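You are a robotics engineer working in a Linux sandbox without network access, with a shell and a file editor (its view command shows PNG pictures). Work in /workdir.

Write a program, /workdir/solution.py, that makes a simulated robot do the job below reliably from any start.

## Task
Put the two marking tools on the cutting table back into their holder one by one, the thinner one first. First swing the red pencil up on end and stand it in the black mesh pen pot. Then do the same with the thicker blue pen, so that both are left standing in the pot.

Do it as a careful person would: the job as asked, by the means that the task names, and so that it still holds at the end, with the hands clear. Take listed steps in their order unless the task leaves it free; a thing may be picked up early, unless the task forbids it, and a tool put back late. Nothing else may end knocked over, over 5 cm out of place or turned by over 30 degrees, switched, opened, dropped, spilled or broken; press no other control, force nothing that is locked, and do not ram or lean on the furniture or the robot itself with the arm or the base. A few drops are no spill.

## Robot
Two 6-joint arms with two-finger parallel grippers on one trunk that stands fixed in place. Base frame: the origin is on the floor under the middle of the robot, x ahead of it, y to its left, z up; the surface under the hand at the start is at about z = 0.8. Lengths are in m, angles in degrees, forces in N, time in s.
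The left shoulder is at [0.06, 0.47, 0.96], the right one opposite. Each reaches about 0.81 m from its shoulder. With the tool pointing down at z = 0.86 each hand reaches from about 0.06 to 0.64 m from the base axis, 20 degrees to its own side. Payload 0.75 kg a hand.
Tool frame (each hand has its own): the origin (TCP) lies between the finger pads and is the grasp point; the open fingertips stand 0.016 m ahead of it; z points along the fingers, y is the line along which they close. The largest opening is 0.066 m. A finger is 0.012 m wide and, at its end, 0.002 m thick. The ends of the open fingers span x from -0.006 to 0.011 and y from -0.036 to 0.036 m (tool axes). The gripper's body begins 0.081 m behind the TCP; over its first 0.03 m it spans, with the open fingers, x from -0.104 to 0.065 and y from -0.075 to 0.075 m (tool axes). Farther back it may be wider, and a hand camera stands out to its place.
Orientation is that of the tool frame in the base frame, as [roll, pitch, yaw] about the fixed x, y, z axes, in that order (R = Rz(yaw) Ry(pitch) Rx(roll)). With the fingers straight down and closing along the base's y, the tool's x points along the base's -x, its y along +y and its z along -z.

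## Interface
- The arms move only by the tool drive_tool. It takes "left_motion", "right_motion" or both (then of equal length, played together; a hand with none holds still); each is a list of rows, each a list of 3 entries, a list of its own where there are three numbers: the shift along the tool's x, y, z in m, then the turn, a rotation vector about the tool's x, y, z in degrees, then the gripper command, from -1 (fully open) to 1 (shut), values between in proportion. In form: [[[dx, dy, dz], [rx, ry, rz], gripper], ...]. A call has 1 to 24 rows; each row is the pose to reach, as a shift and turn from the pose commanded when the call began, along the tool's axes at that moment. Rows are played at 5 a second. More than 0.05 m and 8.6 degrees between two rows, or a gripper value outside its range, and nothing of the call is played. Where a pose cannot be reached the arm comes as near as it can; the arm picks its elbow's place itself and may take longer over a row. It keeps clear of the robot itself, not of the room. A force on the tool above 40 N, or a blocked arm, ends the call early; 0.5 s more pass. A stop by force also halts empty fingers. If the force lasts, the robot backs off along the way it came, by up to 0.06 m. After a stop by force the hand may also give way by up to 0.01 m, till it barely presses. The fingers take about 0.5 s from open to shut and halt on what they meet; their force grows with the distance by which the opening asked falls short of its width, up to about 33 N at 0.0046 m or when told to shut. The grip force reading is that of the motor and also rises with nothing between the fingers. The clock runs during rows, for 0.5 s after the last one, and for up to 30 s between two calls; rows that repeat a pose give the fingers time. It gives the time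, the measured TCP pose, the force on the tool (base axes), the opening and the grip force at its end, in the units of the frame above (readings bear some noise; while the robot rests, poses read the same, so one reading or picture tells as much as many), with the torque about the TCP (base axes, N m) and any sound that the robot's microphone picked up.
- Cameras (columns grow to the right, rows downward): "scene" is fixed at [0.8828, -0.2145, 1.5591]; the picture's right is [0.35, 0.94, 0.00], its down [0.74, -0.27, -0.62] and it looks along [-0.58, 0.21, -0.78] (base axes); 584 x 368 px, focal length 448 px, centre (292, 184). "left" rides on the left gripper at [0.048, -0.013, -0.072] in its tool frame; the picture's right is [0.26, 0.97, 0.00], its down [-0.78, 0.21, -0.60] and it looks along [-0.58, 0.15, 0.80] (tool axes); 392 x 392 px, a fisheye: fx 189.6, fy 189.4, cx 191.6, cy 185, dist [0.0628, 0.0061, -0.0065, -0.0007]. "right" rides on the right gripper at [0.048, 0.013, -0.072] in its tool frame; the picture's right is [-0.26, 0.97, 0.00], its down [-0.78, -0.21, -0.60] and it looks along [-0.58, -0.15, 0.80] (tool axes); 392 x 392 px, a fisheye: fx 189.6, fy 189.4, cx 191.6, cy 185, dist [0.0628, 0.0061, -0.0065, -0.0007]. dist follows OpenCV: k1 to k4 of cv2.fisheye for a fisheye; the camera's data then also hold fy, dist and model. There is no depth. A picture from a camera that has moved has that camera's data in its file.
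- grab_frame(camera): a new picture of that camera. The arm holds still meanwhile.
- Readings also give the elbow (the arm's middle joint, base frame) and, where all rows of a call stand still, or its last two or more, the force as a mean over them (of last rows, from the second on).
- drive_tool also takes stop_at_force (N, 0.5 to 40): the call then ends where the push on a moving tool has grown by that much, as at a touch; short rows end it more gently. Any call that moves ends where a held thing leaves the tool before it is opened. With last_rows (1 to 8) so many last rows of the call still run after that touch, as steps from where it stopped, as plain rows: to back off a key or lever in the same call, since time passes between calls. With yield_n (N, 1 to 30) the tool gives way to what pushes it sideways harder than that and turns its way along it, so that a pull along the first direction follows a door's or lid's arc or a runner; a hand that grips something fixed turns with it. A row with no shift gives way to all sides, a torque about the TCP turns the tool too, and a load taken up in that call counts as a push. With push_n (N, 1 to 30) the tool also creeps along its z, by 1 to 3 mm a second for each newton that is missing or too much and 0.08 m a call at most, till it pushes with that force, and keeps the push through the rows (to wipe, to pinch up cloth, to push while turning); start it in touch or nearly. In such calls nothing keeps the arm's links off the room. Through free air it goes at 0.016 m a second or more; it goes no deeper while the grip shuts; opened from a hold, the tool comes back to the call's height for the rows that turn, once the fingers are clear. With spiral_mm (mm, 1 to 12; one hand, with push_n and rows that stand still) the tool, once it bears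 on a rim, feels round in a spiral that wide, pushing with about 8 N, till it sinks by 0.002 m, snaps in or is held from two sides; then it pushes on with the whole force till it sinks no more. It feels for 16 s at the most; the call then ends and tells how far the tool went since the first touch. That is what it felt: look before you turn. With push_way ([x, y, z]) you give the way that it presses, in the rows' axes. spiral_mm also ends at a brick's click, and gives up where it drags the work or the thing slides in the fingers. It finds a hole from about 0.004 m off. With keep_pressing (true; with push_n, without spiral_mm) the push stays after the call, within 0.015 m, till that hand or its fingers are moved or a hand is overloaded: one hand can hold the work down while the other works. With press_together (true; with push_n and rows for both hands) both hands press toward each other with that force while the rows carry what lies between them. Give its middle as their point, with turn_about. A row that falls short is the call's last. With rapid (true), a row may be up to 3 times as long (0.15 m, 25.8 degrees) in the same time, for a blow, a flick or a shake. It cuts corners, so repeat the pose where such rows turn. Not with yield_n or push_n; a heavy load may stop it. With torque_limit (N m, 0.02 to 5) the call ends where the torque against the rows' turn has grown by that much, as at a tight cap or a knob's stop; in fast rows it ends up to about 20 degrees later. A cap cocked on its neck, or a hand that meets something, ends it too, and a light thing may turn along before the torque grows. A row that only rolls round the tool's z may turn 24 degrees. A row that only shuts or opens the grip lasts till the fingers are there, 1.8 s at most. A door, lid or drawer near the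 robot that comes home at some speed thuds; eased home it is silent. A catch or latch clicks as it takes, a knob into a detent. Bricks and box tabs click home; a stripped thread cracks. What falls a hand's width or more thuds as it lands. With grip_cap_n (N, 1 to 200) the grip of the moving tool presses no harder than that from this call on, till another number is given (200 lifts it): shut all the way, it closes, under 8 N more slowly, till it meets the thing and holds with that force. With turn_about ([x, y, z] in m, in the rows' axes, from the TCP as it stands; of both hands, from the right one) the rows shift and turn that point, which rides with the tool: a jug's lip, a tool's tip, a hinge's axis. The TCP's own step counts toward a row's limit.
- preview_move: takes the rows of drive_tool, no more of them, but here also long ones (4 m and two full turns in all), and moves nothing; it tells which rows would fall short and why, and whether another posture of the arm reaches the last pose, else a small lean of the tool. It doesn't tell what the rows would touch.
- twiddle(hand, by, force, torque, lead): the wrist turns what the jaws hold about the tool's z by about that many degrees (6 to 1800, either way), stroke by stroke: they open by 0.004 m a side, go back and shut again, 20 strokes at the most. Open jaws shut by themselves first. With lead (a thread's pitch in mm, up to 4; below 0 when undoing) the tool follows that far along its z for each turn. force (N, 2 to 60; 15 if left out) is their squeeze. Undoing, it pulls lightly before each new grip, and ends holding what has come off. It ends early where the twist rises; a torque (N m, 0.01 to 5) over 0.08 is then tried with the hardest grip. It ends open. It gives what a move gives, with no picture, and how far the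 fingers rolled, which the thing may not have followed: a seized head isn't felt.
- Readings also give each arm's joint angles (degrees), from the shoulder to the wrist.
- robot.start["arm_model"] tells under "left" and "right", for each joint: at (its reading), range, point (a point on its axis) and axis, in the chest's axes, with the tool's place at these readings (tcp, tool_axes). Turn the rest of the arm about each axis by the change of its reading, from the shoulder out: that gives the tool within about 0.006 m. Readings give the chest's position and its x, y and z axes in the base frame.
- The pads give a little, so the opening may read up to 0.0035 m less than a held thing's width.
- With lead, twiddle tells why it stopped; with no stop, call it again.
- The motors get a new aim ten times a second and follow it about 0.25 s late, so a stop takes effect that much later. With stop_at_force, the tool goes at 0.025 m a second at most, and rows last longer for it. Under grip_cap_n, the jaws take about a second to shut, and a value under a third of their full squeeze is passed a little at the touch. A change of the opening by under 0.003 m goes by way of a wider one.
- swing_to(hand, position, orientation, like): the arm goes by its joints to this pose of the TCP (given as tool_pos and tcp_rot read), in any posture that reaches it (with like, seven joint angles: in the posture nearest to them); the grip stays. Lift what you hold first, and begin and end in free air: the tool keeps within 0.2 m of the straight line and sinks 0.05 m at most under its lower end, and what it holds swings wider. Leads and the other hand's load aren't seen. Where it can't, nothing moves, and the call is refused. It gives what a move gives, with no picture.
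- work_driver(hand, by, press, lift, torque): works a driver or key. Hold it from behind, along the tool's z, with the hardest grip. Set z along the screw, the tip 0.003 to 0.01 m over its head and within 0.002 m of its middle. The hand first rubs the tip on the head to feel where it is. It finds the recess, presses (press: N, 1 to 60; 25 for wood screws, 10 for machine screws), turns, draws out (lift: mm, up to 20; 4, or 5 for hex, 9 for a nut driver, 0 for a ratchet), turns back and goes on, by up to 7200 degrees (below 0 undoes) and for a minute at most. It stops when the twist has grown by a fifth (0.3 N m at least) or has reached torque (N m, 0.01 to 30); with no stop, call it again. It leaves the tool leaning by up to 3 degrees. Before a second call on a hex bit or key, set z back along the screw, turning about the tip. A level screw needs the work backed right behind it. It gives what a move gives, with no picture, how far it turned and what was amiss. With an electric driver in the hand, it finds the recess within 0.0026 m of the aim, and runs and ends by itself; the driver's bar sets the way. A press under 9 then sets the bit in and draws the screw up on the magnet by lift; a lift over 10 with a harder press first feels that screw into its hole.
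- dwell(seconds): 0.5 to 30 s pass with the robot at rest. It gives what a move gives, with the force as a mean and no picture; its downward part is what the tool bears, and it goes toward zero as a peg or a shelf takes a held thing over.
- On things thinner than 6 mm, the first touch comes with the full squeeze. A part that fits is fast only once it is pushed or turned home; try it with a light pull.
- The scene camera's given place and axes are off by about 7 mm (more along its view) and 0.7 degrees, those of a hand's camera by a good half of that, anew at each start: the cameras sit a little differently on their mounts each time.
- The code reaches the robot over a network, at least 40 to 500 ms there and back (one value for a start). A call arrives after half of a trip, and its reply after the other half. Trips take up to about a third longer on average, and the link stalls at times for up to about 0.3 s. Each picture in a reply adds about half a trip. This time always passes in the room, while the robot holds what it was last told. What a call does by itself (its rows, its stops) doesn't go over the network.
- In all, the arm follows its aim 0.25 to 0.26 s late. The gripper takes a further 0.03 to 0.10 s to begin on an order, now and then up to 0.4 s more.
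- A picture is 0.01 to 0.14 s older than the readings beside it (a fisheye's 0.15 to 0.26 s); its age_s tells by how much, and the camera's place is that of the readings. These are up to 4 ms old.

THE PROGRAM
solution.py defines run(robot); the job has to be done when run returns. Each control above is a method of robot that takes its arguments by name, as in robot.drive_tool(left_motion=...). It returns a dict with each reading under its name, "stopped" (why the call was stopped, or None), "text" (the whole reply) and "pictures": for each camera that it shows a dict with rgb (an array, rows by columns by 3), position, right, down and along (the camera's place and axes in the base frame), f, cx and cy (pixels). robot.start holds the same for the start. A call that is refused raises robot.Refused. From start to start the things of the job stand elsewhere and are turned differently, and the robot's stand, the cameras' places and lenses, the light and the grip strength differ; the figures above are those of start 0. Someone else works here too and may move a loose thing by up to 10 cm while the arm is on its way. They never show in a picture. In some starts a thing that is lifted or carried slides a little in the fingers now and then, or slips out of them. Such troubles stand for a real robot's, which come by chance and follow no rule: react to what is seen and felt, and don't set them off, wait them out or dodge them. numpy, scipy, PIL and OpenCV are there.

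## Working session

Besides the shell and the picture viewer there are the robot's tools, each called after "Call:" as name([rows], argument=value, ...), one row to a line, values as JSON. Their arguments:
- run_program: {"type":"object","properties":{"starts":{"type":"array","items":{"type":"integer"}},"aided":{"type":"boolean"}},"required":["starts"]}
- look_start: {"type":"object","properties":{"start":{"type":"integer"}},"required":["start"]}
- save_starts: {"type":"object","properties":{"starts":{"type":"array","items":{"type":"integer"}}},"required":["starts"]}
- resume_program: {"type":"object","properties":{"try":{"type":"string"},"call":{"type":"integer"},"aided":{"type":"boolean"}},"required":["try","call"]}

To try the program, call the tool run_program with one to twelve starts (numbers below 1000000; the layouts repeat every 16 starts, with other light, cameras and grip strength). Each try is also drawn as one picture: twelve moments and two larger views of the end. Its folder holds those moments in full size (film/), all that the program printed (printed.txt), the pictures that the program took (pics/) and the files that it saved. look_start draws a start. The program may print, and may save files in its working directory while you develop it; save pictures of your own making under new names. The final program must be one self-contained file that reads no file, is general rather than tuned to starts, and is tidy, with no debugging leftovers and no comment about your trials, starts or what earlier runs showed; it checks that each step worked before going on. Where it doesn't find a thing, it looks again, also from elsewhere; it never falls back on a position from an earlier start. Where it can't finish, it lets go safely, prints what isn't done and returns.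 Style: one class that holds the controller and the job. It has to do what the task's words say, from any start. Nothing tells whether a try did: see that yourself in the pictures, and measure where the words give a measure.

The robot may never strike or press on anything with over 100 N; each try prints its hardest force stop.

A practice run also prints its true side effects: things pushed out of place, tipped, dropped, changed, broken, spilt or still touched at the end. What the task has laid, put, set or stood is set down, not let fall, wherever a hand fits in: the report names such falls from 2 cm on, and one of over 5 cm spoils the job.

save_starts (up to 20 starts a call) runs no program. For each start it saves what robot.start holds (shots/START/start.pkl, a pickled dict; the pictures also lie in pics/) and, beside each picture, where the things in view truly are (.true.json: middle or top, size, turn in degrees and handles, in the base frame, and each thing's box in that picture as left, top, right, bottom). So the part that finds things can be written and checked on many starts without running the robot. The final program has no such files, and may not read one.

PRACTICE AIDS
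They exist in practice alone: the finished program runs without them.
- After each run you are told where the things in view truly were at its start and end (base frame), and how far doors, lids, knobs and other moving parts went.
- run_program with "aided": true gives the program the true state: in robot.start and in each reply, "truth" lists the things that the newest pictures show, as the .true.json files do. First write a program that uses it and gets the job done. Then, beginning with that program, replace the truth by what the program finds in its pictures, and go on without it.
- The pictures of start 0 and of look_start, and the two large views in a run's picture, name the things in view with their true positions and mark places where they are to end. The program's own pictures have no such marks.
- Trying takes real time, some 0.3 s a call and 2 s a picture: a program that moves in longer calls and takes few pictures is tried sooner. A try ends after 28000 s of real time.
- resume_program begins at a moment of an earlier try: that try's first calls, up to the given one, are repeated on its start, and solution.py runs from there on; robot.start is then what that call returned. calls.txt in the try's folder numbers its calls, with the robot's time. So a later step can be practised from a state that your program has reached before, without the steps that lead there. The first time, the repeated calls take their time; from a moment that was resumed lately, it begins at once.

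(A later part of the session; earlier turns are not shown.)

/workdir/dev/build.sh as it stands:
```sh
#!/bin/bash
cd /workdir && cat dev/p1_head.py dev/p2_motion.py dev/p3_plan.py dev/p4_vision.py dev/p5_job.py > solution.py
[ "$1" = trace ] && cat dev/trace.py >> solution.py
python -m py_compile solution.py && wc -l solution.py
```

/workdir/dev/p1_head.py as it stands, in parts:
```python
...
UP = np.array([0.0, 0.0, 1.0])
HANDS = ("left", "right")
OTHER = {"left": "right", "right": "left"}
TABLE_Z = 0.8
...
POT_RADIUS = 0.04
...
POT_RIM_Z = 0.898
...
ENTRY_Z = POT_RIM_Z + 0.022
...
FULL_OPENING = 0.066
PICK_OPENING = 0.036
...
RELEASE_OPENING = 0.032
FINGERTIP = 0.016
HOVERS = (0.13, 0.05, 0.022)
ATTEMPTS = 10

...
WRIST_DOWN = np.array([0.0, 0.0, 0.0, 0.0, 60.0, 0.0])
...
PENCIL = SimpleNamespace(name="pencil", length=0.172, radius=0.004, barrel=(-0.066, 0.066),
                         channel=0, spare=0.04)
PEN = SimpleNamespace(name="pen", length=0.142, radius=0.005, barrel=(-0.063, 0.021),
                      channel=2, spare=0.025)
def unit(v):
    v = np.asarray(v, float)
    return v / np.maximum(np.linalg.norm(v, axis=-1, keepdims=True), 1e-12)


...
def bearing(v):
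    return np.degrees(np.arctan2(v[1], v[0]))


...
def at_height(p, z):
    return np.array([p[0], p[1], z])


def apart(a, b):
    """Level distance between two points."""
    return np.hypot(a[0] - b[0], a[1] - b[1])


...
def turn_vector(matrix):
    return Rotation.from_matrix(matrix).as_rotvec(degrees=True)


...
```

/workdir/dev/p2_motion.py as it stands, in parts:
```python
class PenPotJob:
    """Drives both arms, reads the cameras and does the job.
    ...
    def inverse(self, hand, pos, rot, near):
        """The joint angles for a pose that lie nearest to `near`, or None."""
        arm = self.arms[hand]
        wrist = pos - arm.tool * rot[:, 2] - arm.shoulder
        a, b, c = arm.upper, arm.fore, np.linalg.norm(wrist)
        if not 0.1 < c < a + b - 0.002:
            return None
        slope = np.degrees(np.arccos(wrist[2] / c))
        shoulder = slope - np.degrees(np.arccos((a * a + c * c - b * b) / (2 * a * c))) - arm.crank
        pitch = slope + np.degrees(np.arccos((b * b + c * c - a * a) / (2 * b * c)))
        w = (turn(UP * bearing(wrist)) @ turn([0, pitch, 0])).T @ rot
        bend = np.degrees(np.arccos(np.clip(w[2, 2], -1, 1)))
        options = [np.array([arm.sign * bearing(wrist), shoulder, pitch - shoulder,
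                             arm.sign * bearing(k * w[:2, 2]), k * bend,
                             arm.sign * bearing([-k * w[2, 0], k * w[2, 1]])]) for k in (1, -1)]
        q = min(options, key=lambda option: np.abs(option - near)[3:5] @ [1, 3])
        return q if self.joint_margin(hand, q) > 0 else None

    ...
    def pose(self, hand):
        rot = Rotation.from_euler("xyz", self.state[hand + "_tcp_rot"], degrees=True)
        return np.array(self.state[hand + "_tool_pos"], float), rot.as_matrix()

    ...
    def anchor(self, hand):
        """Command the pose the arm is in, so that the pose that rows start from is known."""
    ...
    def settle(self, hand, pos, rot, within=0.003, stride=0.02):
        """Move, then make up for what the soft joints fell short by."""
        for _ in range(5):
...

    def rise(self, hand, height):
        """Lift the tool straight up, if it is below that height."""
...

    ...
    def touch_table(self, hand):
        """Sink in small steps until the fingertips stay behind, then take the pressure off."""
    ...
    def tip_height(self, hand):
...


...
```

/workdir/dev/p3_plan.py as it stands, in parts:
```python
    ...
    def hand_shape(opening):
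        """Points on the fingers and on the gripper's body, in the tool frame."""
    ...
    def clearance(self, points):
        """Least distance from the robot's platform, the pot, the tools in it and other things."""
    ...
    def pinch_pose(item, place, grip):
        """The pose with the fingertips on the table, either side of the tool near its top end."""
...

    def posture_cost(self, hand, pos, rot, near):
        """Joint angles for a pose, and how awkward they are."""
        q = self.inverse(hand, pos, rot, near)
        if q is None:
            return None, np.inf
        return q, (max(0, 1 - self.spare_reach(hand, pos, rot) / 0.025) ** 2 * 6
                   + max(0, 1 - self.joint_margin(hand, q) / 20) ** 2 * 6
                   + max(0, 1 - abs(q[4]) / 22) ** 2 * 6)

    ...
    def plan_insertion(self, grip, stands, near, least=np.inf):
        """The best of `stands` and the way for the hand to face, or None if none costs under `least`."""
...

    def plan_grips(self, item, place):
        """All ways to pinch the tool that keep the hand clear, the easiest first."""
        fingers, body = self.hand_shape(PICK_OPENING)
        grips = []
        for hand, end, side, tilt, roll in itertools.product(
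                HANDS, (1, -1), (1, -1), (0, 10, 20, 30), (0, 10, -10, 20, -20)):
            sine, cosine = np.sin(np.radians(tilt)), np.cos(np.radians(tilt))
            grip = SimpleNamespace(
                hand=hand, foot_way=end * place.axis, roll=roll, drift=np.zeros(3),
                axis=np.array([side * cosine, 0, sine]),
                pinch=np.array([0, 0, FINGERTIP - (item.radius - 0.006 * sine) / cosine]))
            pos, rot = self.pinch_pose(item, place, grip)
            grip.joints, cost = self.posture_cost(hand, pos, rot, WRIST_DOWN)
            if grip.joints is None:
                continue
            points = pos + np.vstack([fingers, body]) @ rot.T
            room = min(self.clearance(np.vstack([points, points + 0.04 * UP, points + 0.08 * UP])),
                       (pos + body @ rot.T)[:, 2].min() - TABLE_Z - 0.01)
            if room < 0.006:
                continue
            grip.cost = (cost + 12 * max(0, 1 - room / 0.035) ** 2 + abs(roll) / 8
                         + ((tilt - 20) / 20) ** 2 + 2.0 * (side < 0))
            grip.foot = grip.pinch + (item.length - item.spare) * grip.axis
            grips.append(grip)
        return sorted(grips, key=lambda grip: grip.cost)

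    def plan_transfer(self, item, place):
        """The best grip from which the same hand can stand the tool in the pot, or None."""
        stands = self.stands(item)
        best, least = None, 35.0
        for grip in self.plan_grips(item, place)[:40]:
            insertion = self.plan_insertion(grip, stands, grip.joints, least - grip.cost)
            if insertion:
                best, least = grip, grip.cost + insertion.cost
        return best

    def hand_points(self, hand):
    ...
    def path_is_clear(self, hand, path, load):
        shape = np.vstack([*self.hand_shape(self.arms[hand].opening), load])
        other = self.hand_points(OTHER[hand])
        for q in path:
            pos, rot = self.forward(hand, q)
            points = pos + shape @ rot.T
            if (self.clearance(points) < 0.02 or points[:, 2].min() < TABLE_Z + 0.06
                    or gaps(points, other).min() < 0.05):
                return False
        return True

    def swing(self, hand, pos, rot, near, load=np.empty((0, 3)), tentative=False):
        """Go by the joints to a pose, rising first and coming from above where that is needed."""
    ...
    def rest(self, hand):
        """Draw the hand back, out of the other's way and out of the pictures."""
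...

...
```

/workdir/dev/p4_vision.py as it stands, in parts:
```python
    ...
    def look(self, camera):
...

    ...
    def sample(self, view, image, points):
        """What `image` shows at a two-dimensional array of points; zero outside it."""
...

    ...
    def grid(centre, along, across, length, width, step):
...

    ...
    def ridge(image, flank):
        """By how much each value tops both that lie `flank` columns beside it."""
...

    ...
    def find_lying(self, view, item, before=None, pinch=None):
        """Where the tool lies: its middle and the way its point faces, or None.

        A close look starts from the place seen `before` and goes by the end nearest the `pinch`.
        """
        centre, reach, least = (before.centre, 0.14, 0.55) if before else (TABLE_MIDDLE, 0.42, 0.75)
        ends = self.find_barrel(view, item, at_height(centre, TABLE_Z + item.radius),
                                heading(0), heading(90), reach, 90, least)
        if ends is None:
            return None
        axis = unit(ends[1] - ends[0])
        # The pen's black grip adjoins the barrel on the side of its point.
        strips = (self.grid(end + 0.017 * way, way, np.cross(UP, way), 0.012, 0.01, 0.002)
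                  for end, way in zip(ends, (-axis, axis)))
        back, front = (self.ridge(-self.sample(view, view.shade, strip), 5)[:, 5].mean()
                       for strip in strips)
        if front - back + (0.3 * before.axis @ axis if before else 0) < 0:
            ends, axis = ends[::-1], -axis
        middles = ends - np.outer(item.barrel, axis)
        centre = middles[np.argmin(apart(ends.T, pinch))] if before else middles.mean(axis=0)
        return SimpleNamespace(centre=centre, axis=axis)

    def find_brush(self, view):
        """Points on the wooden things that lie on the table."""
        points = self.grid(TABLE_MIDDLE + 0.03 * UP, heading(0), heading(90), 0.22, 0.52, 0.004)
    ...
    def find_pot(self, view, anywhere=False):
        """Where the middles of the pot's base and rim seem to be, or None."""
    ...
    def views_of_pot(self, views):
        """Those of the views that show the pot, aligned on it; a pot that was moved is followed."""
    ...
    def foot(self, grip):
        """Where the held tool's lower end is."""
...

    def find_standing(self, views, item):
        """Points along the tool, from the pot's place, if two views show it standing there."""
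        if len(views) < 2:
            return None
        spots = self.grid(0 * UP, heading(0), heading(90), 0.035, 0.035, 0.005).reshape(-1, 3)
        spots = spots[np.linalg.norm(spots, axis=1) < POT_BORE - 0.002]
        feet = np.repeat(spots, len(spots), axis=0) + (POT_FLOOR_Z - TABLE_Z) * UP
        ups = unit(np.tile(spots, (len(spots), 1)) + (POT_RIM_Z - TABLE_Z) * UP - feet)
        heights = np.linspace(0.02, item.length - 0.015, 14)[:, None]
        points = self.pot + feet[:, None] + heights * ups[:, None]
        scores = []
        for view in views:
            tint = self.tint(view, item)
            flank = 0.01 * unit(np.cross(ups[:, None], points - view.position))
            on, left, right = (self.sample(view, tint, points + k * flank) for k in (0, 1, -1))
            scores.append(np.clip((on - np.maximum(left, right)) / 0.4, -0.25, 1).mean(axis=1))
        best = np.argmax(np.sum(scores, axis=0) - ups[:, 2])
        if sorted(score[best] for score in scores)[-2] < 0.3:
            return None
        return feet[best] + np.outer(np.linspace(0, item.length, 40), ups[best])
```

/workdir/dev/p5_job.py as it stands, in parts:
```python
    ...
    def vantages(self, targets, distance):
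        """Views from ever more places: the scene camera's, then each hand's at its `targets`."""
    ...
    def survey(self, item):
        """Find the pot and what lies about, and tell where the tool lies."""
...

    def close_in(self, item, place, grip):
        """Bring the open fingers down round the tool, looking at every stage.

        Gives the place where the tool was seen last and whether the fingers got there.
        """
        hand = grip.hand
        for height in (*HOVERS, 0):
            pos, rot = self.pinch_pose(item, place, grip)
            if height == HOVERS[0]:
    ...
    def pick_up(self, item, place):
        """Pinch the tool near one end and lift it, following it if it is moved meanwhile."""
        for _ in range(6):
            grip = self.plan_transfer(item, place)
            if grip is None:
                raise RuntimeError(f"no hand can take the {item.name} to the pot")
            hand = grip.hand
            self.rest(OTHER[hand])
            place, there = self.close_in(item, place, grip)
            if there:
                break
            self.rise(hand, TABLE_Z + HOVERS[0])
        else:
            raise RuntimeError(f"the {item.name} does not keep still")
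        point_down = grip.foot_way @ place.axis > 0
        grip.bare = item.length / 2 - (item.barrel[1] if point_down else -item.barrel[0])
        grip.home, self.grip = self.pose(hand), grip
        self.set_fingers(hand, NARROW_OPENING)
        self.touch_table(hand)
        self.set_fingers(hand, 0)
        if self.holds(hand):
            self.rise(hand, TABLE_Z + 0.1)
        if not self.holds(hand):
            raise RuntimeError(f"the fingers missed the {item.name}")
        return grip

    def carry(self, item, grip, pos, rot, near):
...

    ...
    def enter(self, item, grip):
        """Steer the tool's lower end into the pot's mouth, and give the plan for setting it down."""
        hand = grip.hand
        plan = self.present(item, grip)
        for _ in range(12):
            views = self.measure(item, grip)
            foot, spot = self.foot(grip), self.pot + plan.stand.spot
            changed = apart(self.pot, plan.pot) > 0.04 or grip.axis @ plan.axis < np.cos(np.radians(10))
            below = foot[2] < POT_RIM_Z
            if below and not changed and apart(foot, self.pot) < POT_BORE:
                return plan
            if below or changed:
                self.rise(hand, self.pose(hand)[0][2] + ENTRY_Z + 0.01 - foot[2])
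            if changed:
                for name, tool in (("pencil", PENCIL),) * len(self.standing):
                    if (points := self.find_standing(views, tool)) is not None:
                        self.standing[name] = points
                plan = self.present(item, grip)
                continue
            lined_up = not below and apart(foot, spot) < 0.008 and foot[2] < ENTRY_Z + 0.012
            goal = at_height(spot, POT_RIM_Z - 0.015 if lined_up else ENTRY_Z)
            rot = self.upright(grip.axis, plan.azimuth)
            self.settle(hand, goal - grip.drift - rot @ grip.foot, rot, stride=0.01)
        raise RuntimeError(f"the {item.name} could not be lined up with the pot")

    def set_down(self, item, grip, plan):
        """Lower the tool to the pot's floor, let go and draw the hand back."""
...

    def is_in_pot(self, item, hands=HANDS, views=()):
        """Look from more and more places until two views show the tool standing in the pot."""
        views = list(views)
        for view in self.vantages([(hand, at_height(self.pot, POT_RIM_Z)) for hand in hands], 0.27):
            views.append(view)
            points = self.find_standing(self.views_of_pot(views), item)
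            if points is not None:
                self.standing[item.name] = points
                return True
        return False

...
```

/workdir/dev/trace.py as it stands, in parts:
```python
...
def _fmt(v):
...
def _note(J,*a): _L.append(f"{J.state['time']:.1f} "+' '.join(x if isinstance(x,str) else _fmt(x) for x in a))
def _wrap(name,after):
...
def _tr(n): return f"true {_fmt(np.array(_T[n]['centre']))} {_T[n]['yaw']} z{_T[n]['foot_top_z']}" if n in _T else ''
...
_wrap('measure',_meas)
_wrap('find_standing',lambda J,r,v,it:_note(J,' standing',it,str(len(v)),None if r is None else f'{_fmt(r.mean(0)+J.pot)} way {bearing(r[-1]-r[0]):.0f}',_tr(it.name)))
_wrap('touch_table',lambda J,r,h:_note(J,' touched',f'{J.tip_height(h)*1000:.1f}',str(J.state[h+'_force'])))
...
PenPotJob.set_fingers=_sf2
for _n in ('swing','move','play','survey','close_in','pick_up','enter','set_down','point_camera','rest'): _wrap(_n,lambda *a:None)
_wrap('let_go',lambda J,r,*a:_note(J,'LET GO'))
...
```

```bash
cd /workdir && tail -8 dev/p1_head.py; echo ------; head -20 dev/p2_motion.py; echo -----; tail -8 dev/p2_motion.py | cat -A | cut -c1-100; echo ----; head -3 dev/p3_plan.py
```

```text
    return np.stack([a, b, np.cross(a, b)], axis=1)


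def gaps(points, others):
    """Distance from each of `points` to the nearest of `others`."""
    return np.linalg.norm(points[:, None] - others[None], axis=2).min(axis=1)


------
class PenPotJob:
    """Drives both arms, reads the cameras and does the job.

    A step that did not work raises RuntimeError; the tool is then looked for afresh.
    """

    def __init__(self, robot):
        self.robot = robot
        self.state = robot.start
        self.arms = {hand: self.read_arm(hand) for hand in HANDS}
        self.pot = None
        self.clutter = np.empty((0, 3))
        self.standing = {}
        self.away = None
        self.grip = None

    # ------------------------------------------------------------------ kinematics

    def read_arm(self, hand):
        model = self.state["arm_model"][hand]
-----
$
    def tip_height(self, hand):$
        pos, rot = self.pose(hand)$
        return pos[2] + FINGERTIP * rot[2, 2] - TABLE_Z$
$
$
    def holds(self, hand):$
        return self.arms[hand].opening == 0 and self.state[hand + "_opening"] > 0.003$
----
    # -------------------------------------------------------------------- planning

    @staticmethod
```

```bash
cd /workdir && mkdir -p dev/old && cp dev/p*.py dev/trace.py dev/old/ && cat > /tmp/edit1.py <<'EOF'
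def sub(path, old, new):
    s=open(path).read(); assert s.count(old)==1,(path,old,s.count(old)); open(path,'w').write(s.replace(old,new))

sub('dev/p2_motion.py','''        self.standing = {}
        self.away = None
''','''        self.standing = {}
        self.views = []
        self.away = None
''')
sub('dev/p2_motion.py','''        return pos[2] + FINGERTIP * rot[2, 2] - TABLE_Z


    def holds(self, hand):
        return self.arms[hand].opening == 0 and self.state[hand + "_opening"] > 0.003
''','''        return pos[2] + FINGERTIP * rot[2, 2] - TABLE_Z

    def holds(self, hand):
        return self.arms[hand].opening == 0 and self.state[hand + "_opening"] > 0.003

''')
# ---- planning
sub('dev/p3_plan.py','''    def posture_cost(self''','''    def pinch_room(self, pos, rot):
        """How much room the open hand has on its way down to that pose."""
        fingers, body = (pos + part @ rot.T for part in self.hand_shape(PICK_OPENING))
        points = np.vstack([part + lift * UP for part in (fingers, body) for lift in (0, 0.04, 0.08)])
        return min(self.clearance(points), body[:, 2].min() - TABLE_Z - 0.01)

    def posture_cost(self''')
sub('dev/p3_plan.py','''    def plan_grips(self, item, place):
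        """All ways to pinch the tool that keep the hand clear, the easiest first."""
        fingers, body = self.hand_shape(PICK_OPENING)
''','''    def plan_grips(self, item, place, busy):
        """All ways to pinch the tool, the easiest first; the hand `busy` with it is favoured."""
''')
sub('dev/p3_plan.py','''            points = pos + np.vstack([fingers, body]) @ rot.T
            room = min(self.clearance(np.vstack([points, points + 0.04 * UP, points + 0.08 * UP])),
                       (pos + body @ rot.T)[:, 2].min() - TABLE_Z - 0.01)
''','''            room = self.pinch_room(pos, rot)
''')
sub('dev/p3_plan.py','''((tilt - 20) / 20) ** 2 + 2.0 * (side < 0))''','''((tilt - 20) / 20) ** 2 + 2 * (side < 0) - 2 * (hand == busy))''')
sub('dev/p3_plan.py','''    def plan_transfer(self, item, place):
        """The best grip from which the same hand can stand the tool in the pot, or None."""
        stands = self.stands(item)
        best, least = None, 35.0
        for grip in self.plan_grips(item, place)[:40]:
            insertion = self.plan_insertion(grip, stands, grip.joints, least - grip.cost)
            if insertion:
                best, least = grip, grip.cost + insertion.cost
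        return best
''','''    def plan_transfer(self, item, place, busy):
        """The best grip from which the same hand can stand the tool in the pot."""
        stands = self.stands(item)
        best, least = None, 35.0
        for grip in self.plan_grips(item, place, busy)[:40]:
            insertion = self.plan_insertion(grip, stands, grip.joints, least - grip.cost)
            if insertion:
                best, least = grip, grip.cost + insertion.cost
        if best is None:
            raise RuntimeError(f"no hand can take the {item.name} to the pot")
        return best
''')
# ---- vision
sub('dev/p4_vision.py','''        A close look starts from the place seen `before` and goes by the end nearest the `pinch`.
        """''','''        A look from above starts from the place seen `before`. A close look, which shows only
        a part of the tool, keeps the way it faced and goes by the end nearest the `pinch`.
        """''')
sub('dev/p4_vision.py','''        axis = unit(ends[1] - ends[0])
        # The pen's black grip adjoins the barrel on the side of its point.
        strips = (self.grid(end + 0.017 * way, way, np.cross(UP, way), 0.012, 0.01, 0.002)
                  for end, way in zip(ends, (-axis, axis)))
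        back, front = (self.ridge(-self.sample(view, view.shade, strip), 5)[:, 5].mean()
                       for strip in strips)
        if front - back + (0.3 * before.axis @ axis if before else 0) < 0:
            ends, axis = ends[::-1], -axis
        middles = ends - np.outer(item.barrel, axis)
        centre = middles[np.argmin(apart(ends.T, pinch))] if before else middles.mean(axis=0)
        return SimpleNamespace(centre=centre, axis=axis)
''','''        axis = unit(ends[1] - ends[0])
        forward = 0.3 * before.axis @ axis if before else 0
        if pinch is None:
            # The pen's black grip adjoins the barrel on the side of its point.
            for end, sign in zip(ends, (-1, 1)):
                strip = self.grid(end + 0.017 * sign * axis, axis, np.cross(UP, axis),
                                  0.012, 0.01, 0.002)
                forward += sign * self.ridge(-self.sample(view, view.shade, strip), 5)[:, 5].mean()
        if forward < 0:
            ends, axis = ends[::-1], -axis
        middles = ends - np.outer(item.barrel, axis)
        centre = middles.mean(axis=0) if pinch is None else middles[np.argmin(apart(ends.T, pinch))]
        return SimpleNamespace(centre=centre, axis=axis)
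''')
sub('dev/p4_vision.py','''    def find_standing(self, views, item):
        """Points along the tool, from the pot's place, if two views show it standing there."""
        if len(views) < 2:
            return None
''','''    def find_standing(self, views, item):
        """Tell whether two views show the tool standing in the pot, and note how it leans."""
        if len(views) < 2:
            return False
''')
sub('dev/p4_vision.py','''            return None
        return feet[best] + np.outer(np.linspace(0, item.length, 40), ups[best])
''','''            return False
        self.standing[item.name] = feet[best] + np.outer(np.linspace(0, item.length, 40), ups[best])
        return True
''')
# ---- job
s=open('dev/p5_job.py').read()
a=s.index('    def close_in('); b=s.index('        point_down = grip.foot_way')
s=s[:a]+'''    def hover(self, item, place, grip):
        """Hold the open hand high over the tool, and tell where its camera sees it."""
        hand = grip.hand
        self.rest(OTHER[hand])
        pos, rot = self.pinch_pose(item, place, grip)
        self.arms[hand].opening = FULL_OPENING
        self.swing(hand, pos + HOVER * UP, rot, grip.joints)
        view = self.look(hand)
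        if (rings := self.find_pot(view)) is not None:
            self.pot = at_height(rings[0], TABLE_Z)
        place = self.find_lying(view, item, place)
        if place is None:
            raise RuntimeError(f"the {item.name} is not where it seemed to be")
        return place

    def lined_up(self, item, place, grip, across):
        """Whether the hand is over the tool, within `across` of its line, with room to sink."""
        pos, rot = self.pose(grip.hand)
        goal, goal_rot = self.pinch_pose(item, place, grip)
        room = min(self.pinch_room(at_height(p, goal[2]), goal_rot) for p in (pos, goal))
        return (abs((goal - pos) @ np.cross(UP, place.axis)) < across
                and abs((goal - pos) @ place.axis) < item.spare - 0.008
                and np.linalg.norm(turn_vector(rot.T @ goal_rot)) < 14 and room > 0.002)

    def close_in(self, item, place, grip):
        """Bring the open fingers down round the tool, looking at every stage.

        Gives the place where the tool was seen last and whether the fingers got there.
        """
        hand = grip.hand
        self.arms[hand].opening = PICK_OPENING
        for height in (*STAGES, 0):
            if not self.lined_up(item, place, grip, 0.015 if height else 0.011):
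                return place, False
            if height:
                pos, rot = self.pinch_pose(item, place, grip)
                self.settle(hand, pos + height * UP, rot)
            else:
                self.touch_table(hand)
            seen = self.find_lying(self.look(hand), item, place, self.pose(hand)[0])
            if seen is None:
                return place, False
            place = seen
        return place, self.lined_up(item, place, grip, 0.011)

    def pick_up(self, item, place):
        """Pinch the tool near one end and lift it, following it if it is moved meanwhile."""
        hand = None
        for _ in range(6):
            grip = self.plan_transfer(item, place, hand)
            hand = grip.hand
            place, there = self.close_in(item, self.hover(item, place, grip), grip)
            if there:
                break
            self.rise(hand, TABLE_Z + HOVER)
        else:
            raise RuntimeError(f"the fingers could not be lined up with the {item.name}")
'''+s[b:]
open('dev/p5_job.py','w').write(s)
sub('dev/p1_head.py','HOVERS = (0.13, 0.05, 0.022)\n','HOVER = 0.13\nSTAGES = (0.05, 0.022)\n')
sub('dev/p5_job.py','''                for name, tool in (("pencil", PENCIL),) * len(self.standing):
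                    if (points := self.find_standing(views, tool)) is not None:
                        self.standing[name] = points
''','''                if item is PEN:
                    self.find_standing(views, PENCIL)
''')
s=open('dev/p5_job.py').read()
a=s.index('    def is_in_pot(')
s=s[:a]+'''    def is_in_pot(self, item, hands=HANDS):
        """Add views from more and more places until two show the tool standing in the pot."""
        for view in self.vantages([(hand, at_height(self.pot, POT_RIM_Z)) for hand in hands], 0.27):
            self.views.append(view)
            if self.find_standing(self.views_of_pot(self.views), item):
                return True
        return False

    def lay_back(self, item, grip):
        """Bring the held tool down onto the table where it was taken from."""
        pos, rot = grip.home
        self.carry(item, grip, pos + HOVER * UP, rot, grip.joints)
        self.settle(grip.hand, pos + STAGES[-1] * UP, rot)
        self.touch_table(grip.hand)

    def let_go(self, item):
        """After a mishap: lay down a tool that is still held, and lift the hands clear."""
        grip, self.grip = self.grip, None
        if grip:
            self.attempt(self.rest, OTHER[grip.hand])
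            for _ in range(3):
                if self.holds(grip.hand) and self.tip_height(grip.hand) > 0.02:
                    self.attempt(self.lay_back, item, grip)
            self.attempt(self.set_fingers, grip.hand, RELEASE_OPENING)
        for hand in HANDS:
            self.attempt(self.rise, hand, POT_RIM_Z + 0.08)

    def attempt(self, step, *arguments):
        """Do a step; if it does not work, say so and give None."""
        try:
            return step(*arguments)
        except (RuntimeError, self.robot.Refused) as trouble:
            print(trouble)
            return None

    def transfer(self, item):
        """Take the tool from the table to the pot, and tell whether it is seen standing there."""
        grip = self.pick_up(item, self.survey(item))
        self.views_of_pot([self.look("scene")])
        self.set_down(item, grip, self.enter(item, grip))
        self.grip = None
        watcher = OTHER[grip.hand]
        self.views = [self.look(watcher)]
        self.rest(watcher)
        self.rest(grip.hand)
        return self.is_in_pot(item, (grip.hand, watcher))

    def put_away(self, item):
        for _ in range(ATTEMPTS):
            if self.attempt(self.transfer, item):
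                return True
            self.let_go(item)
            self.views = []
            if self.pot is not None and self.attempt(self.is_in_pot, item):
                return True
        return False

    def run(self):
        for hand in HANDS:
            self.anchor(hand)
        if self.put_away(PENCIL):
            self.put_away(PEN)
        for item in (PENCIL, PEN):
            if item.name in self.standing and self.attempt(self.is_in_pot, item):
                print(f"The {item.name} stands in the pot.")
            else:
                print(f"Not done: the {item.name} is not seen standing in the pot.")
        for hand in HANDS:
            self.attempt(self.rest, hand)


def run(robot):
    PenPotJob(robot).run()
'''
s=s.replace('''            lined_up = not below and apart(foot, spot) < 0.008 and foot[2] < ENTRY_Z + 0.012
            goal = at_height(spot, POT_RIM_Z - 0.015 if lined_up else ENTRY_Z)''','''            over_spot = not below and apart(foot, spot) < 0.008 and foot[2] < ENTRY_Z + 0.012
            goal = at_height(spot, POT_RIM_Z - 0.015 if over_spot else ENTRY_Z)''')
open('dev/p5_job.py','w').write(s)
sub('dev/trace.py','''_wrap('find_standing',lambda J,r,v,it:_note(J,' standing',it,str(len(v)),None if r is None else f'{_fmt(r.mean(0)+J.pot)} way {bearing(r[-1]-r[0]):.0f}',_tr(it.name)))''','''def _stand(J,ok,v,it):
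    r=J.standing[it.name] if ok else None
    _note(J,' standing',it,str(len(v)),None if r is None else f'{_fmt(r.mean(0)+J.pot)} way {bearing(r[-1]-r[0]):.0f}',_tr(it.name))
_wrap('find_standing',_stand)''')
sub('dev/trace.py',"'survey','close_in',","'survey','hover','close_in',")
EOF
python /tmp/edit1.py && grep -n HOVERS dev/p*.py; dev/build.sh; awk 'length>102{print FILENAME":"FNR": "length": "$0}' solution.py
```

```text
1033 solution.py
solution.py:331: 103:             solids.append(np.stack([apart(points.T, self.pot) - POT_RADIUS, points[:, 2] - POT_RIM_Z]))
solution.py:404: 105:         """The best of `stands` and the way for the hand to face, or None if none costs under `least`."""
solution.py:409: 105:         for stand, swerve in itertools.product(stands, (20, -20, 30, -30, 10, -10, 40, -40, 0, 50, -50)):
solution.py:523: 109:             if self.swing(hand, target - distance * sight - rot @ arm.lens, rot, WRIST_DOWN, tentative=True):
solution.py:890: 109:         self.swing(grip.hand, pos, rot, near, np.linspace(grip.foot, grip.foot - item.length * grip.axis, 9))
solution.py:893: 104:         """Swing the tool upright over the pot, turn the other hand's camera on it and give the plan."""
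solution.py:910: 103:         """See where the held tool is relative to the pot, with the other hand and the scene camera."""
solution.py:925: 104:             changed = apart(self.pot, plan.pot) > 0.04 or grip.axis @ plan.axis < np.cos(np.radians(10))
```

```bash
cd /workdir && cat > /tmp/edit2.py <<'EOF'
def sub(path, old, new):
    s=open(path).read(); assert s.count(old)==1,(path,old,s.count(old)); open(path,'w').write(s.replace(old,new))
sub('dev/p5_job.py','''            self.views.append(view)
''','''            self.views = [old for old in self.views if apart(old.position, view.position) > 0.05]
            self.views.append(view)
''')
sub('dev/p3_plan.py','''            solids.append(np.stack([apart(points.T, self.pot) - POT_RADIUS, points[:, 2] - POT_RIM_Z]))
''','''            solids.append(np.stack([apart(points.T, self.pot) - POT_RADIUS,
                                    points[:, 2] - POT_RIM_Z]))
''')
sub('dev/p3_plan.py','''"""The best of `stands` and the way for the hand to face, or None if none costs under `least`."""''','''"""The best of `stands` and the way the hand faces, or None if none costs under `least`."""''')
sub('dev/p3_plan.py','''        for stand, swerve in itertools.product(stands, (20, -20, 30, -30, 10, -10, 40, -40, 0, 50, -50)):
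''','''        swerves = (20, -20, 30, -30, 10, -10, 40, -40, 0, 50, -50)
        for stand, swerve in itertools.product(stands, swerves):
''')
sub('dev/p3_plan.py','''            if self.swing(hand, target - distance * sight - rot @ arm.lens, rot, WRIST_DOWN, tentative=True):
''','''            pos = target - distance * sight - rot @ arm.lens
            if self.swing(hand, pos, rot, WRIST_DOWN, tentative=True):
''')
sub('dev/p5_job.py','''        self.swing(grip.hand, pos, rot, near, np.linspace(grip.foot, grip.foot - item.length * grip.axis, 9))
''','''        load = np.linspace(grip.foot, grip.foot - item.length * grip.axis, 9)
        self.swing(grip.hand, pos, rot, near, load)
''')
sub('dev/p5_job.py','''"""Swing the tool upright over the pot, turn the other hand's camera on it and give the plan."""''','''"""Swing the tool upright over the pot, turn the other hand's camera on it, give the plan."""''')
sub('dev/p5_job.py','''"""See where the held tool is relative to the pot, with the other hand and the scene camera."""''','''"""See where the held tool is relative to the pot, by the other hand and the scene camera."""''')
sub('dev/p5_job.py','''            changed = apart(self.pot, plan.pot) > 0.04 or grip.axis @ plan.axis < np.cos(np.radians(10))
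''','''            changed = (apart(self.pot, plan.pot) > 0.04
                       or grip.axis @ plan.axis < np.cos(np.radians(10)))
''')
EOF
python /tmp/edit2.py && dev/build.sh trace
```

```text
1102 solution.py
```

Call:
run_program(starts=[22,23,28,30,32,33], aided=true)

```text
start 22: the program ran to its end; ended at 201 s after 152 calls; force stops 0; side effects: none; picture: runs/010_start22/film.png
truly, at the start (base frame, m): pencil middle [0.512, 0.184, 0.804], turned 137.0 degrees; pen pot top [0.518, -0.008, 0.804], turned 131.0 degrees; pen middle [0.507, -0.159, 0.805], turned 112.0 degrees; pen pot middle [0.518, -0.008, 0.849], turned 131.0 degrees; clothes brush middle [0.34, 0.355, 0.816], turned -78.0 degrees
truly, at the end (base frame, m): pencil middle [0.533, 0.003, 0.877], turned 2.0 degrees; pen pot top [0.518, -0.008, 0.804], turned 131.0 degrees; pen middle [0.526, -0.016, 0.863], turned -160.0 degrees; clothes brush middle [0.34, 0.355, 0.816], turned -78.0 degrees
the right arm was stopped: stopped in row 6 (right hand): the held thing left the tool; the commanded pose is now the measured one
The pencil stands in the pot.
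The pen stands in the pot.

start 23: the program ran to its end; ended at 150 s after 110 calls; force stops 0; side effects: none; picture: runs/010_start23/film.png
truly, at the start (base frame, m): pencil middle [0.451, 0.094, 0.804], turned 152.0 degrees; pen pot top [0.54, -0.031, 0.804], turned 179.0 degrees; pen middle [0.536, -0.159, 0.805], turned 163.0 degrees; pen pot middle [0.54, -0.031, 0.849], turned 179.0 degrees; clothes brush middle [0.34, 0.355, 0.816], turned -78.0 degrees
truly, at the end (base frame, m): pencil middle [0.555, -0.042, 0.877], turned -6.0 degrees; pen pot top [0.54, -0.031, 0.804], turned 179.0 degrees; pen middle [0.548, -0.027, 0.863], turned -19.0 degrees
The pencil stands in the pot.
The pen stands in the pot.

start 28: the program ran to its end; ended at 311 s after 213 calls; force stops 1, the hardest at 40 N; side effects: none; picture: runs/010_start28/film.png
truly, at the start (base frame, m): pencil middle [0.514, 0.089, 0.804], turned 44.0 degrees; pen pot top [0.515, -0.163, 0.804], turned -23.0 degrees; pen middle [0.568, -0.308, 0.805], turned -61.0 degrees; pen pot middle [0.515, -0.163, 0.849], turned -23.0 degrees; clothes brush middle [0.34, 0.355, 0.816], turned -78.0 degrees
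truly, at the end (base frame, m): pencil middle [0.522, -0.148, 0.875], turned -138.0 degrees; pen pot top [0.515, -0.163, 0.804], turned -23.0 degrees; pen middle [0.526, -0.164, 0.864], turned 52.0 degrees; clothes brush middle [0.34, 0.355, 0.816], turned -78.0 degrees; pen pot middle [0.515, -0.163, 0.849], turned -23.0 degrees
the right arm was stopped: stopped in row 4 (right hand): the force on the tool passed its limit at 40 N (the readings are from after the stop); the commanded pose is now the measured one
the fingers missed the pencil
the right arm was stopped: stopped in row 7 (right hand): the held thing left the tool; the commanded pose is now the measured one
The pencil stands in the pot.
The pen stands in the pot.

start 30: the program ran to its end; ended at 153 s after 118 calls; force stops 0; side effects: none; picture: runs/010_start30/film.png
truly, at the start (base frame, m): pencil middle [0.319, 0.158, 0.804], turned 36.0 degrees; pen pot top [0.521, 0.03, 0.804], turned -32.0 degrees; pen middle [0.509, -0.18, 0.805], turned -104.0 degrees; pen pot middle [0.521, 0.03, 0.849], turned -32.0 degrees; clothes brush middle [0.34, 0.355, 0.816], turned -78.0 degrees
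truly, at the end (base frame, m): pencil middle [0.534, 0.039, 0.875], turned -155.0 degrees; pen pot top [0.521, 0.03, 0.804], turned -32.0 degrees; pen middle [0.533, 0.023, 0.864], turned 37.0 degrees; clothes brush middle [0.34, 0.355, 0.816], turned -78.0 degrees
The pencil stands in the pot.
The pen stands in the pot.

start 32: the program ran to its end; ended at 144 s after 108 calls; force stops 0; side effects: none; picture: runs/010_start32/film.png
truly, at the start (base frame, m): pencil middle [0.457, 0.178, 0.804], turned 149.0 degrees; pen pot top [0.53, 0.022, 0.804], turned 161.0 degrees; pen middle [0.502, -0.246, 0.805], turned 155.0 degrees; pen pot middle [0.53, 0.022, 0.849], turned 161.0 degrees; clothes brush middle [0.34, 0.355, 0.816], turned -78.0 degrees
truly, at the end (base frame, m): pencil middle [0.546, 0.017, 0.876], turned 5.0 degrees; pen pot top [0.53, 0.022, 0.804], turned 161.0 degrees; pen middle [0.537, 0.029, 0.863], turned -5.0 degrees; clothes brush middle [0.34, 0.355, 0.816], turned -78.0 degrees
The pencil stands in the pot.
The pen stands in the pot.

start 33: the program ran to its end; ended at 432 s after 231 calls; force stops 0; side effects: none; picture: runs/010_start33/film.png
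truly, at the start (base frame, m): pencil middle [0.335, 0.044, 0.804], turned 36.0 degrees; pen middle [0.474, -0.172, 0.805], turned 170.0 degrees; clothes brush middle [0.34, 0.305, 0.816], turned -78.0 degrees; pen pot middle [0.551, -0.081, 0.849], turned -17.0 degrees
truly, at the end (base frame, m): pencil middle [0.554, -0.066, 0.874], turned -105.0 degrees; pen pot top [0.551, -0.081, 0.804], turned -17.0 degrees; pen middle [0.563, -0.077, 0.864], turned 82.0 degrees; clothes brush middle [0.34, 0.305, 0.816], turned -78.0 degrees
the right arm was stopped: stopped in row 11 (right hand): the held thing left the tool; the commanded pose is now the measured one
the pen is not where it seemed to be
the pen is not where it seemed to be
the pen is not where it seemed to be
the pen is not where it seemed to be
The pencil stands in the pot.
Not done: the pen is not seen standing in the pot.
```

```bash
cd /workdir && cut -c1-190 runs/010_start33/notes.txt | grep -v " pot \[\[" | sed -n 45,190p
```

```text
107.5  touched 1.1 [-2.9, -7.0, 7.9]
107.5 look#15 right
107.5  lying pencil place[310, 49, 804] 10 true [315, 46, 804] 12.0 z[0.798, 0.809]
109.6  fingers 0.018 0.0185 tip 0.8 [-2.6, -6.6, 4.9]
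113.3  touched 0.7 [-4.0, -7.5, 6.7]
114.9  fingers 0 0.0059 tip 0.6 [-3.8, -9.6, 5.1]
117.2 look#16 scene
130.3 PRESENT plan az 68 way 80 lean 20 spot [0, 0, 51] cost 1.2 q [25, 27, 85, 99, 43, -112]
130.3 look#17 left
130.3 look#18 scene
130.3  fit 2 True
130.3  measured 2 grip right way 13 roll 0 axis 10/-3 len 132 drift [15, -1, 0] cost 0.2 foot-pot [23, -6, 149] err [0, 0, -3]
134.5 look#19 left
134.5 look#20 scene
134.5  fit 2 True
134.5  measured 2 grip right way 13 roll 0 axis 10/-3 len 133 drift [16, -1, 0] cost 0.2 foot-pot [2, -1, 119] err [0, -1, -6]
137.4 look#21 left
137.4 look#22 scene
137.4  fit 2 True
137.4  measured 2 grip right way 13 roll 0 axis 11/-4 len 136 drift [14, 0, -2] cost 0.2 foot-pot [2, 1, 81] err [-1, 1, -10]
143.0 look#23 left
143.0  before release foot-pot [-4, -16, 4] true [552, -66, 890] -104.0 z[0.808, 0.972] true [474, -172, 805] 170.0 z[0.8, 0.81] true [551, -81, 849] -17.0 z[0.8, 0.898]
145.1  fingers 0.032 0.0323 tip 129.6 [2.6, 1.5, 4.3]
148.8 look#24 left
157.8 look#25 scene
157.8  standing pencil 2 [566, -68, 876] way 66 true [555, -66, 874] -106.0 z[0.802, 0.947]
157.8 look#26 scene
157.8  lying pen place[482, -171, 805] 170 true [474, -172, 805] 170.0 z[0.8, 0.81]
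157.8 PLAN grip right way -10 roll 0 axis 20/0 len 117 drift [0, 0, 0] cost 0.0 [46, 31, 97, -24, 44, -107]
166.1 look#27 right
166.1  lying pen place[479, -167, 805] 168 true [474, -172, 805] 170.0 z[0.8, 0.81]
168.9 look#28 right
168.9  lying pen place[472, -168, 805] 168 true [474, -172, 805] 170.0 z[0.8, 0.81]
170.8 look#29 right
170.8  lying pen place[472, -169, 805] 168 true [474, -172, 805] 170.0 z[0.8, 0.81]
185.1  touched 2.8 [-4.5, -6.6, 5.4]
185.1 look#30 right
185.1  lying pen place[470, -168, 805] 168 true [474, -172, 805] 170.0 z[0.8, 0.81]
187.2  fingers 0.018 0.0176 tip 2.8 [1.5, 1.3, 4.0]
190.9  touched 2.4 [0.6, 0.8, 7.5]
192.6  fingers 0 0.0079 tip 2.4 [-6.8, -8.2, 3.0]
194.6 look#31 scene
205.7 PRESENT plan az 58 way 60 lean 10 spot [16, -10, 51] cost 2.4 q [28, 26, 82, 81, 29, -91]
205.7 look#32 left
205.7 look#33 scene
205.7  fit 2 True
205.7  measured 2 grip right way -10 roll 0 axis 23/-2 len 115 drift [17, 5, 1] cost 0.0 foot-pot [41, -3, 148] err [-2, -1, 3]
209.9 look#34 left
209.9 look#35 scene
209.9  fit 2 True
209.9  measured 2 grip right way -10 roll 0 axis 23/-3 len 114 drift [16, 7, 1] cost 0.0 foot-pot [16, -9, 120] err [-2, 0, 3]
214.1 look#36 left
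214.1 look#37 scene
214.1  fit 2 True
214.1  measured 2 grip right way -10 roll 0 axis 23/-3 len 114 drift [17, 7, 1] cost 0.0 foot-pot [19, -9, 83] err [-2, 0, 3]
219.4 look#38 left
219.4  before release foot-pot [11, -15, 8] true [555, -66, 874] -106.0 z[0.802, 0.947] true [568, -87, 874] 55.0 z[0.803, 0.945] true [551, -81, 849] -17.0 z[0.8, 0.898]
221.5  fingers 0.032 0.0319 tip 113.7 [2.7, 1.2, 5.0]
225.1 look#39 left
234.1 look#40 scene
234.1  standing pen 2 None true [563, -77, 864] 82.0 z[0.801, 0.927]
238.5 look#41 right
238.5  standing pen 3 None true [563, -77, 864] 82.0 z[0.801, 0.927]
247.2 look#42 left
247.2  standing pen 4 None true [563, -77, 864] 82.0 z[0.801, 0.927]
252.2 look#43 scene
252.2  standing pen 4 None true [563, -77, 864] 82.0 z[0.801, 0.927]
252.2 LET GO
252.2 look#44 scene
252.2  standing pen 1 None true [563, -77, 864] 82.0 z[0.801, 0.927]
257.6 look#45 left
257.6  standing pen 2 None true [563, -77, 864] 82.0 z[0.801, 0.927]
266.2 look#46 right
266.2  standing pen 3 None true [563, -77, 864] 82.0 z[0.801, 0.927]
270.7 look#47 scene
270.7  standing pen 3 None true [563, -77, 864] 82.0 z[0.801, 0.927]
270.7 look#48 scene
270.7  lying pen place[531, -65, 805] 129 true [563, -77, 864] 82.0 z[0.801, 0.927]
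270.7 PLAN grip left way -51 roll 0 axis 150/0 len 117 drift [0, 0, 0] cost 3.2 [48, 54, 56, 3, 41, -5]
279.0 look#49 left
279.0  lying pen None true [563, -77, 864] 82.0 z[0.801, 0.927]
279.0 FAIL in hover the pen is not where it seemed to be
281.0 LET GO
281.0 look#50 scene
281.0  standing pen 1 None true [563, -77, 864] 82.0 z[0.801, 0.927]
292.3 look#51 left
292.3  standing pen 2 None true [563, -77, 864] 82.0 z[0.801, 0.927]
301.1 look#52 right
301.1  standing pen 3 None true [563, -77, 864] 82.0 z[0.801, 0.927]
305.7 look#53 scene
305.7  standing pen 3 None true [563, -77, 864] 82.0 z[0.801, 0.927]
305.7 look#54 scene
305.7  lying pen place[531, -66, 805] 129 true [563, -77, 864] 82.0 z[0.801, 0.927]
305.7 PLAN grip left way -51 roll 0 axis 150/0 len 117 drift [0, 0, 0] cost 3.2 [48, 54, 55, 3, 41, -5]
313.9 look#55 left
313.9  lying pen None true [563, -77, 864] 82.0 z[0.801, 0.927]
313.9 FAIL in hover the pen is not where it seemed to be
315.9 LET GO
315.9 look#56 scene
315.9  standing pen 1 None true [563, -77, 864] 82.0 z[0.801, 0.927]
327.4 look#57 left
327.4  standing pen 2 None true [563, -77, 864] 82.0 z[0.801, 0.927]
336.3 look#58 right
336.3  standing pen 3 None true [563, -77, 864] 82.0 z[0.801, 0.927]
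340.9 look#59 scene
340.9  standing pen 3 None true [563, -77, 864] 82.0 z[0.801, 0.927]
340.9 look#60 scene
340.9  lying pen place[531, -66, 805] 128 true [563, -77, 864] 82.0 z[0.801, 0.927]
340.9 PLAN grip left way -52 roll 0 axis 150/0 len 117 drift [0, 0, 0] cost 3.2 [48, 54, 55, 3, 41, -5]
349.1 look#61 left
349.1  lying pen None true [563, -77, 864] 82.0 z[0.801, 0.927]
349.1 FAIL in hover the pen is not where it seemed to be
351.0 LET GO
351.0 look#62 scene
351.0  standing pen 1 None true [563, -77, 864] 82.0 z[0.801, 0.927]
362.5 look#63 left
362.5  standing pen 2 None true [563, -77, 864] 82.0 z[0.801, 0.927]
371.4 look#64 right
371.4  standing pen 3 None true [563, -77, 864] 82.0 z[0.801, 0.927]
375.9 look#65 scene
375.9  standing pen 3 None true [563, -77, 864] 82.0 z[0.801, 0.927]
375.9 look#66 scene
375.9  lying pen place[531, -66, 805] 128 true [563, -77, 864] 82.0 z[0.801, 0.927]
375.9 PLAN grip left way -52 roll 0 axis 150/0 len 117 drift [0, 0, 0] cost 3.2 [48, 54, 55, 3, 41, -5]
384.3 look#67 left
384.3  lying pen None true [563, -77, 864] 82.0 z[0.801, 0.927]
384.3 FAIL in hover the pen is not where it seemed to be
386.3 LET GO
386.3 look#68 scene
386.3  standing pen 1 None true [563, -77, 864] 82.0 z[0.801, 0.927]
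397.6 look#69 left
397.6  standing pen 2 None true [563, -77, 864] 82.0 z[0.801, 0.927]
406.5 look#70 right
406.5  standing pen 3 [566, -65, 866] way 79 true [563, -77, 864] 82.0 z[0.801, 0.927]
406.5 look#71 scene
406.5  standing pencil 3 [554, -52, 875] way 72 true [554, -66, 874] -105.0 z[0.802, 0.947]
406.5 look#72 scene
406.5  standing pen 3 None true [563, -77, 864] 82.0 z[0.801, 0.927]
417.3 look#73 left
417.3  standing pen 3 None true [563, -77, 864] 82.0 z[0.801, 0.927]
426.4 look#74 right
426.4  standing pen 3 None true [563, -77, 864] 82.0 z[0.801, 0.927]
431.1 look#75 scene
431.1  standing pen 3 None true [563, -77, 864] 82.0 z[0.801, 0.927]
```

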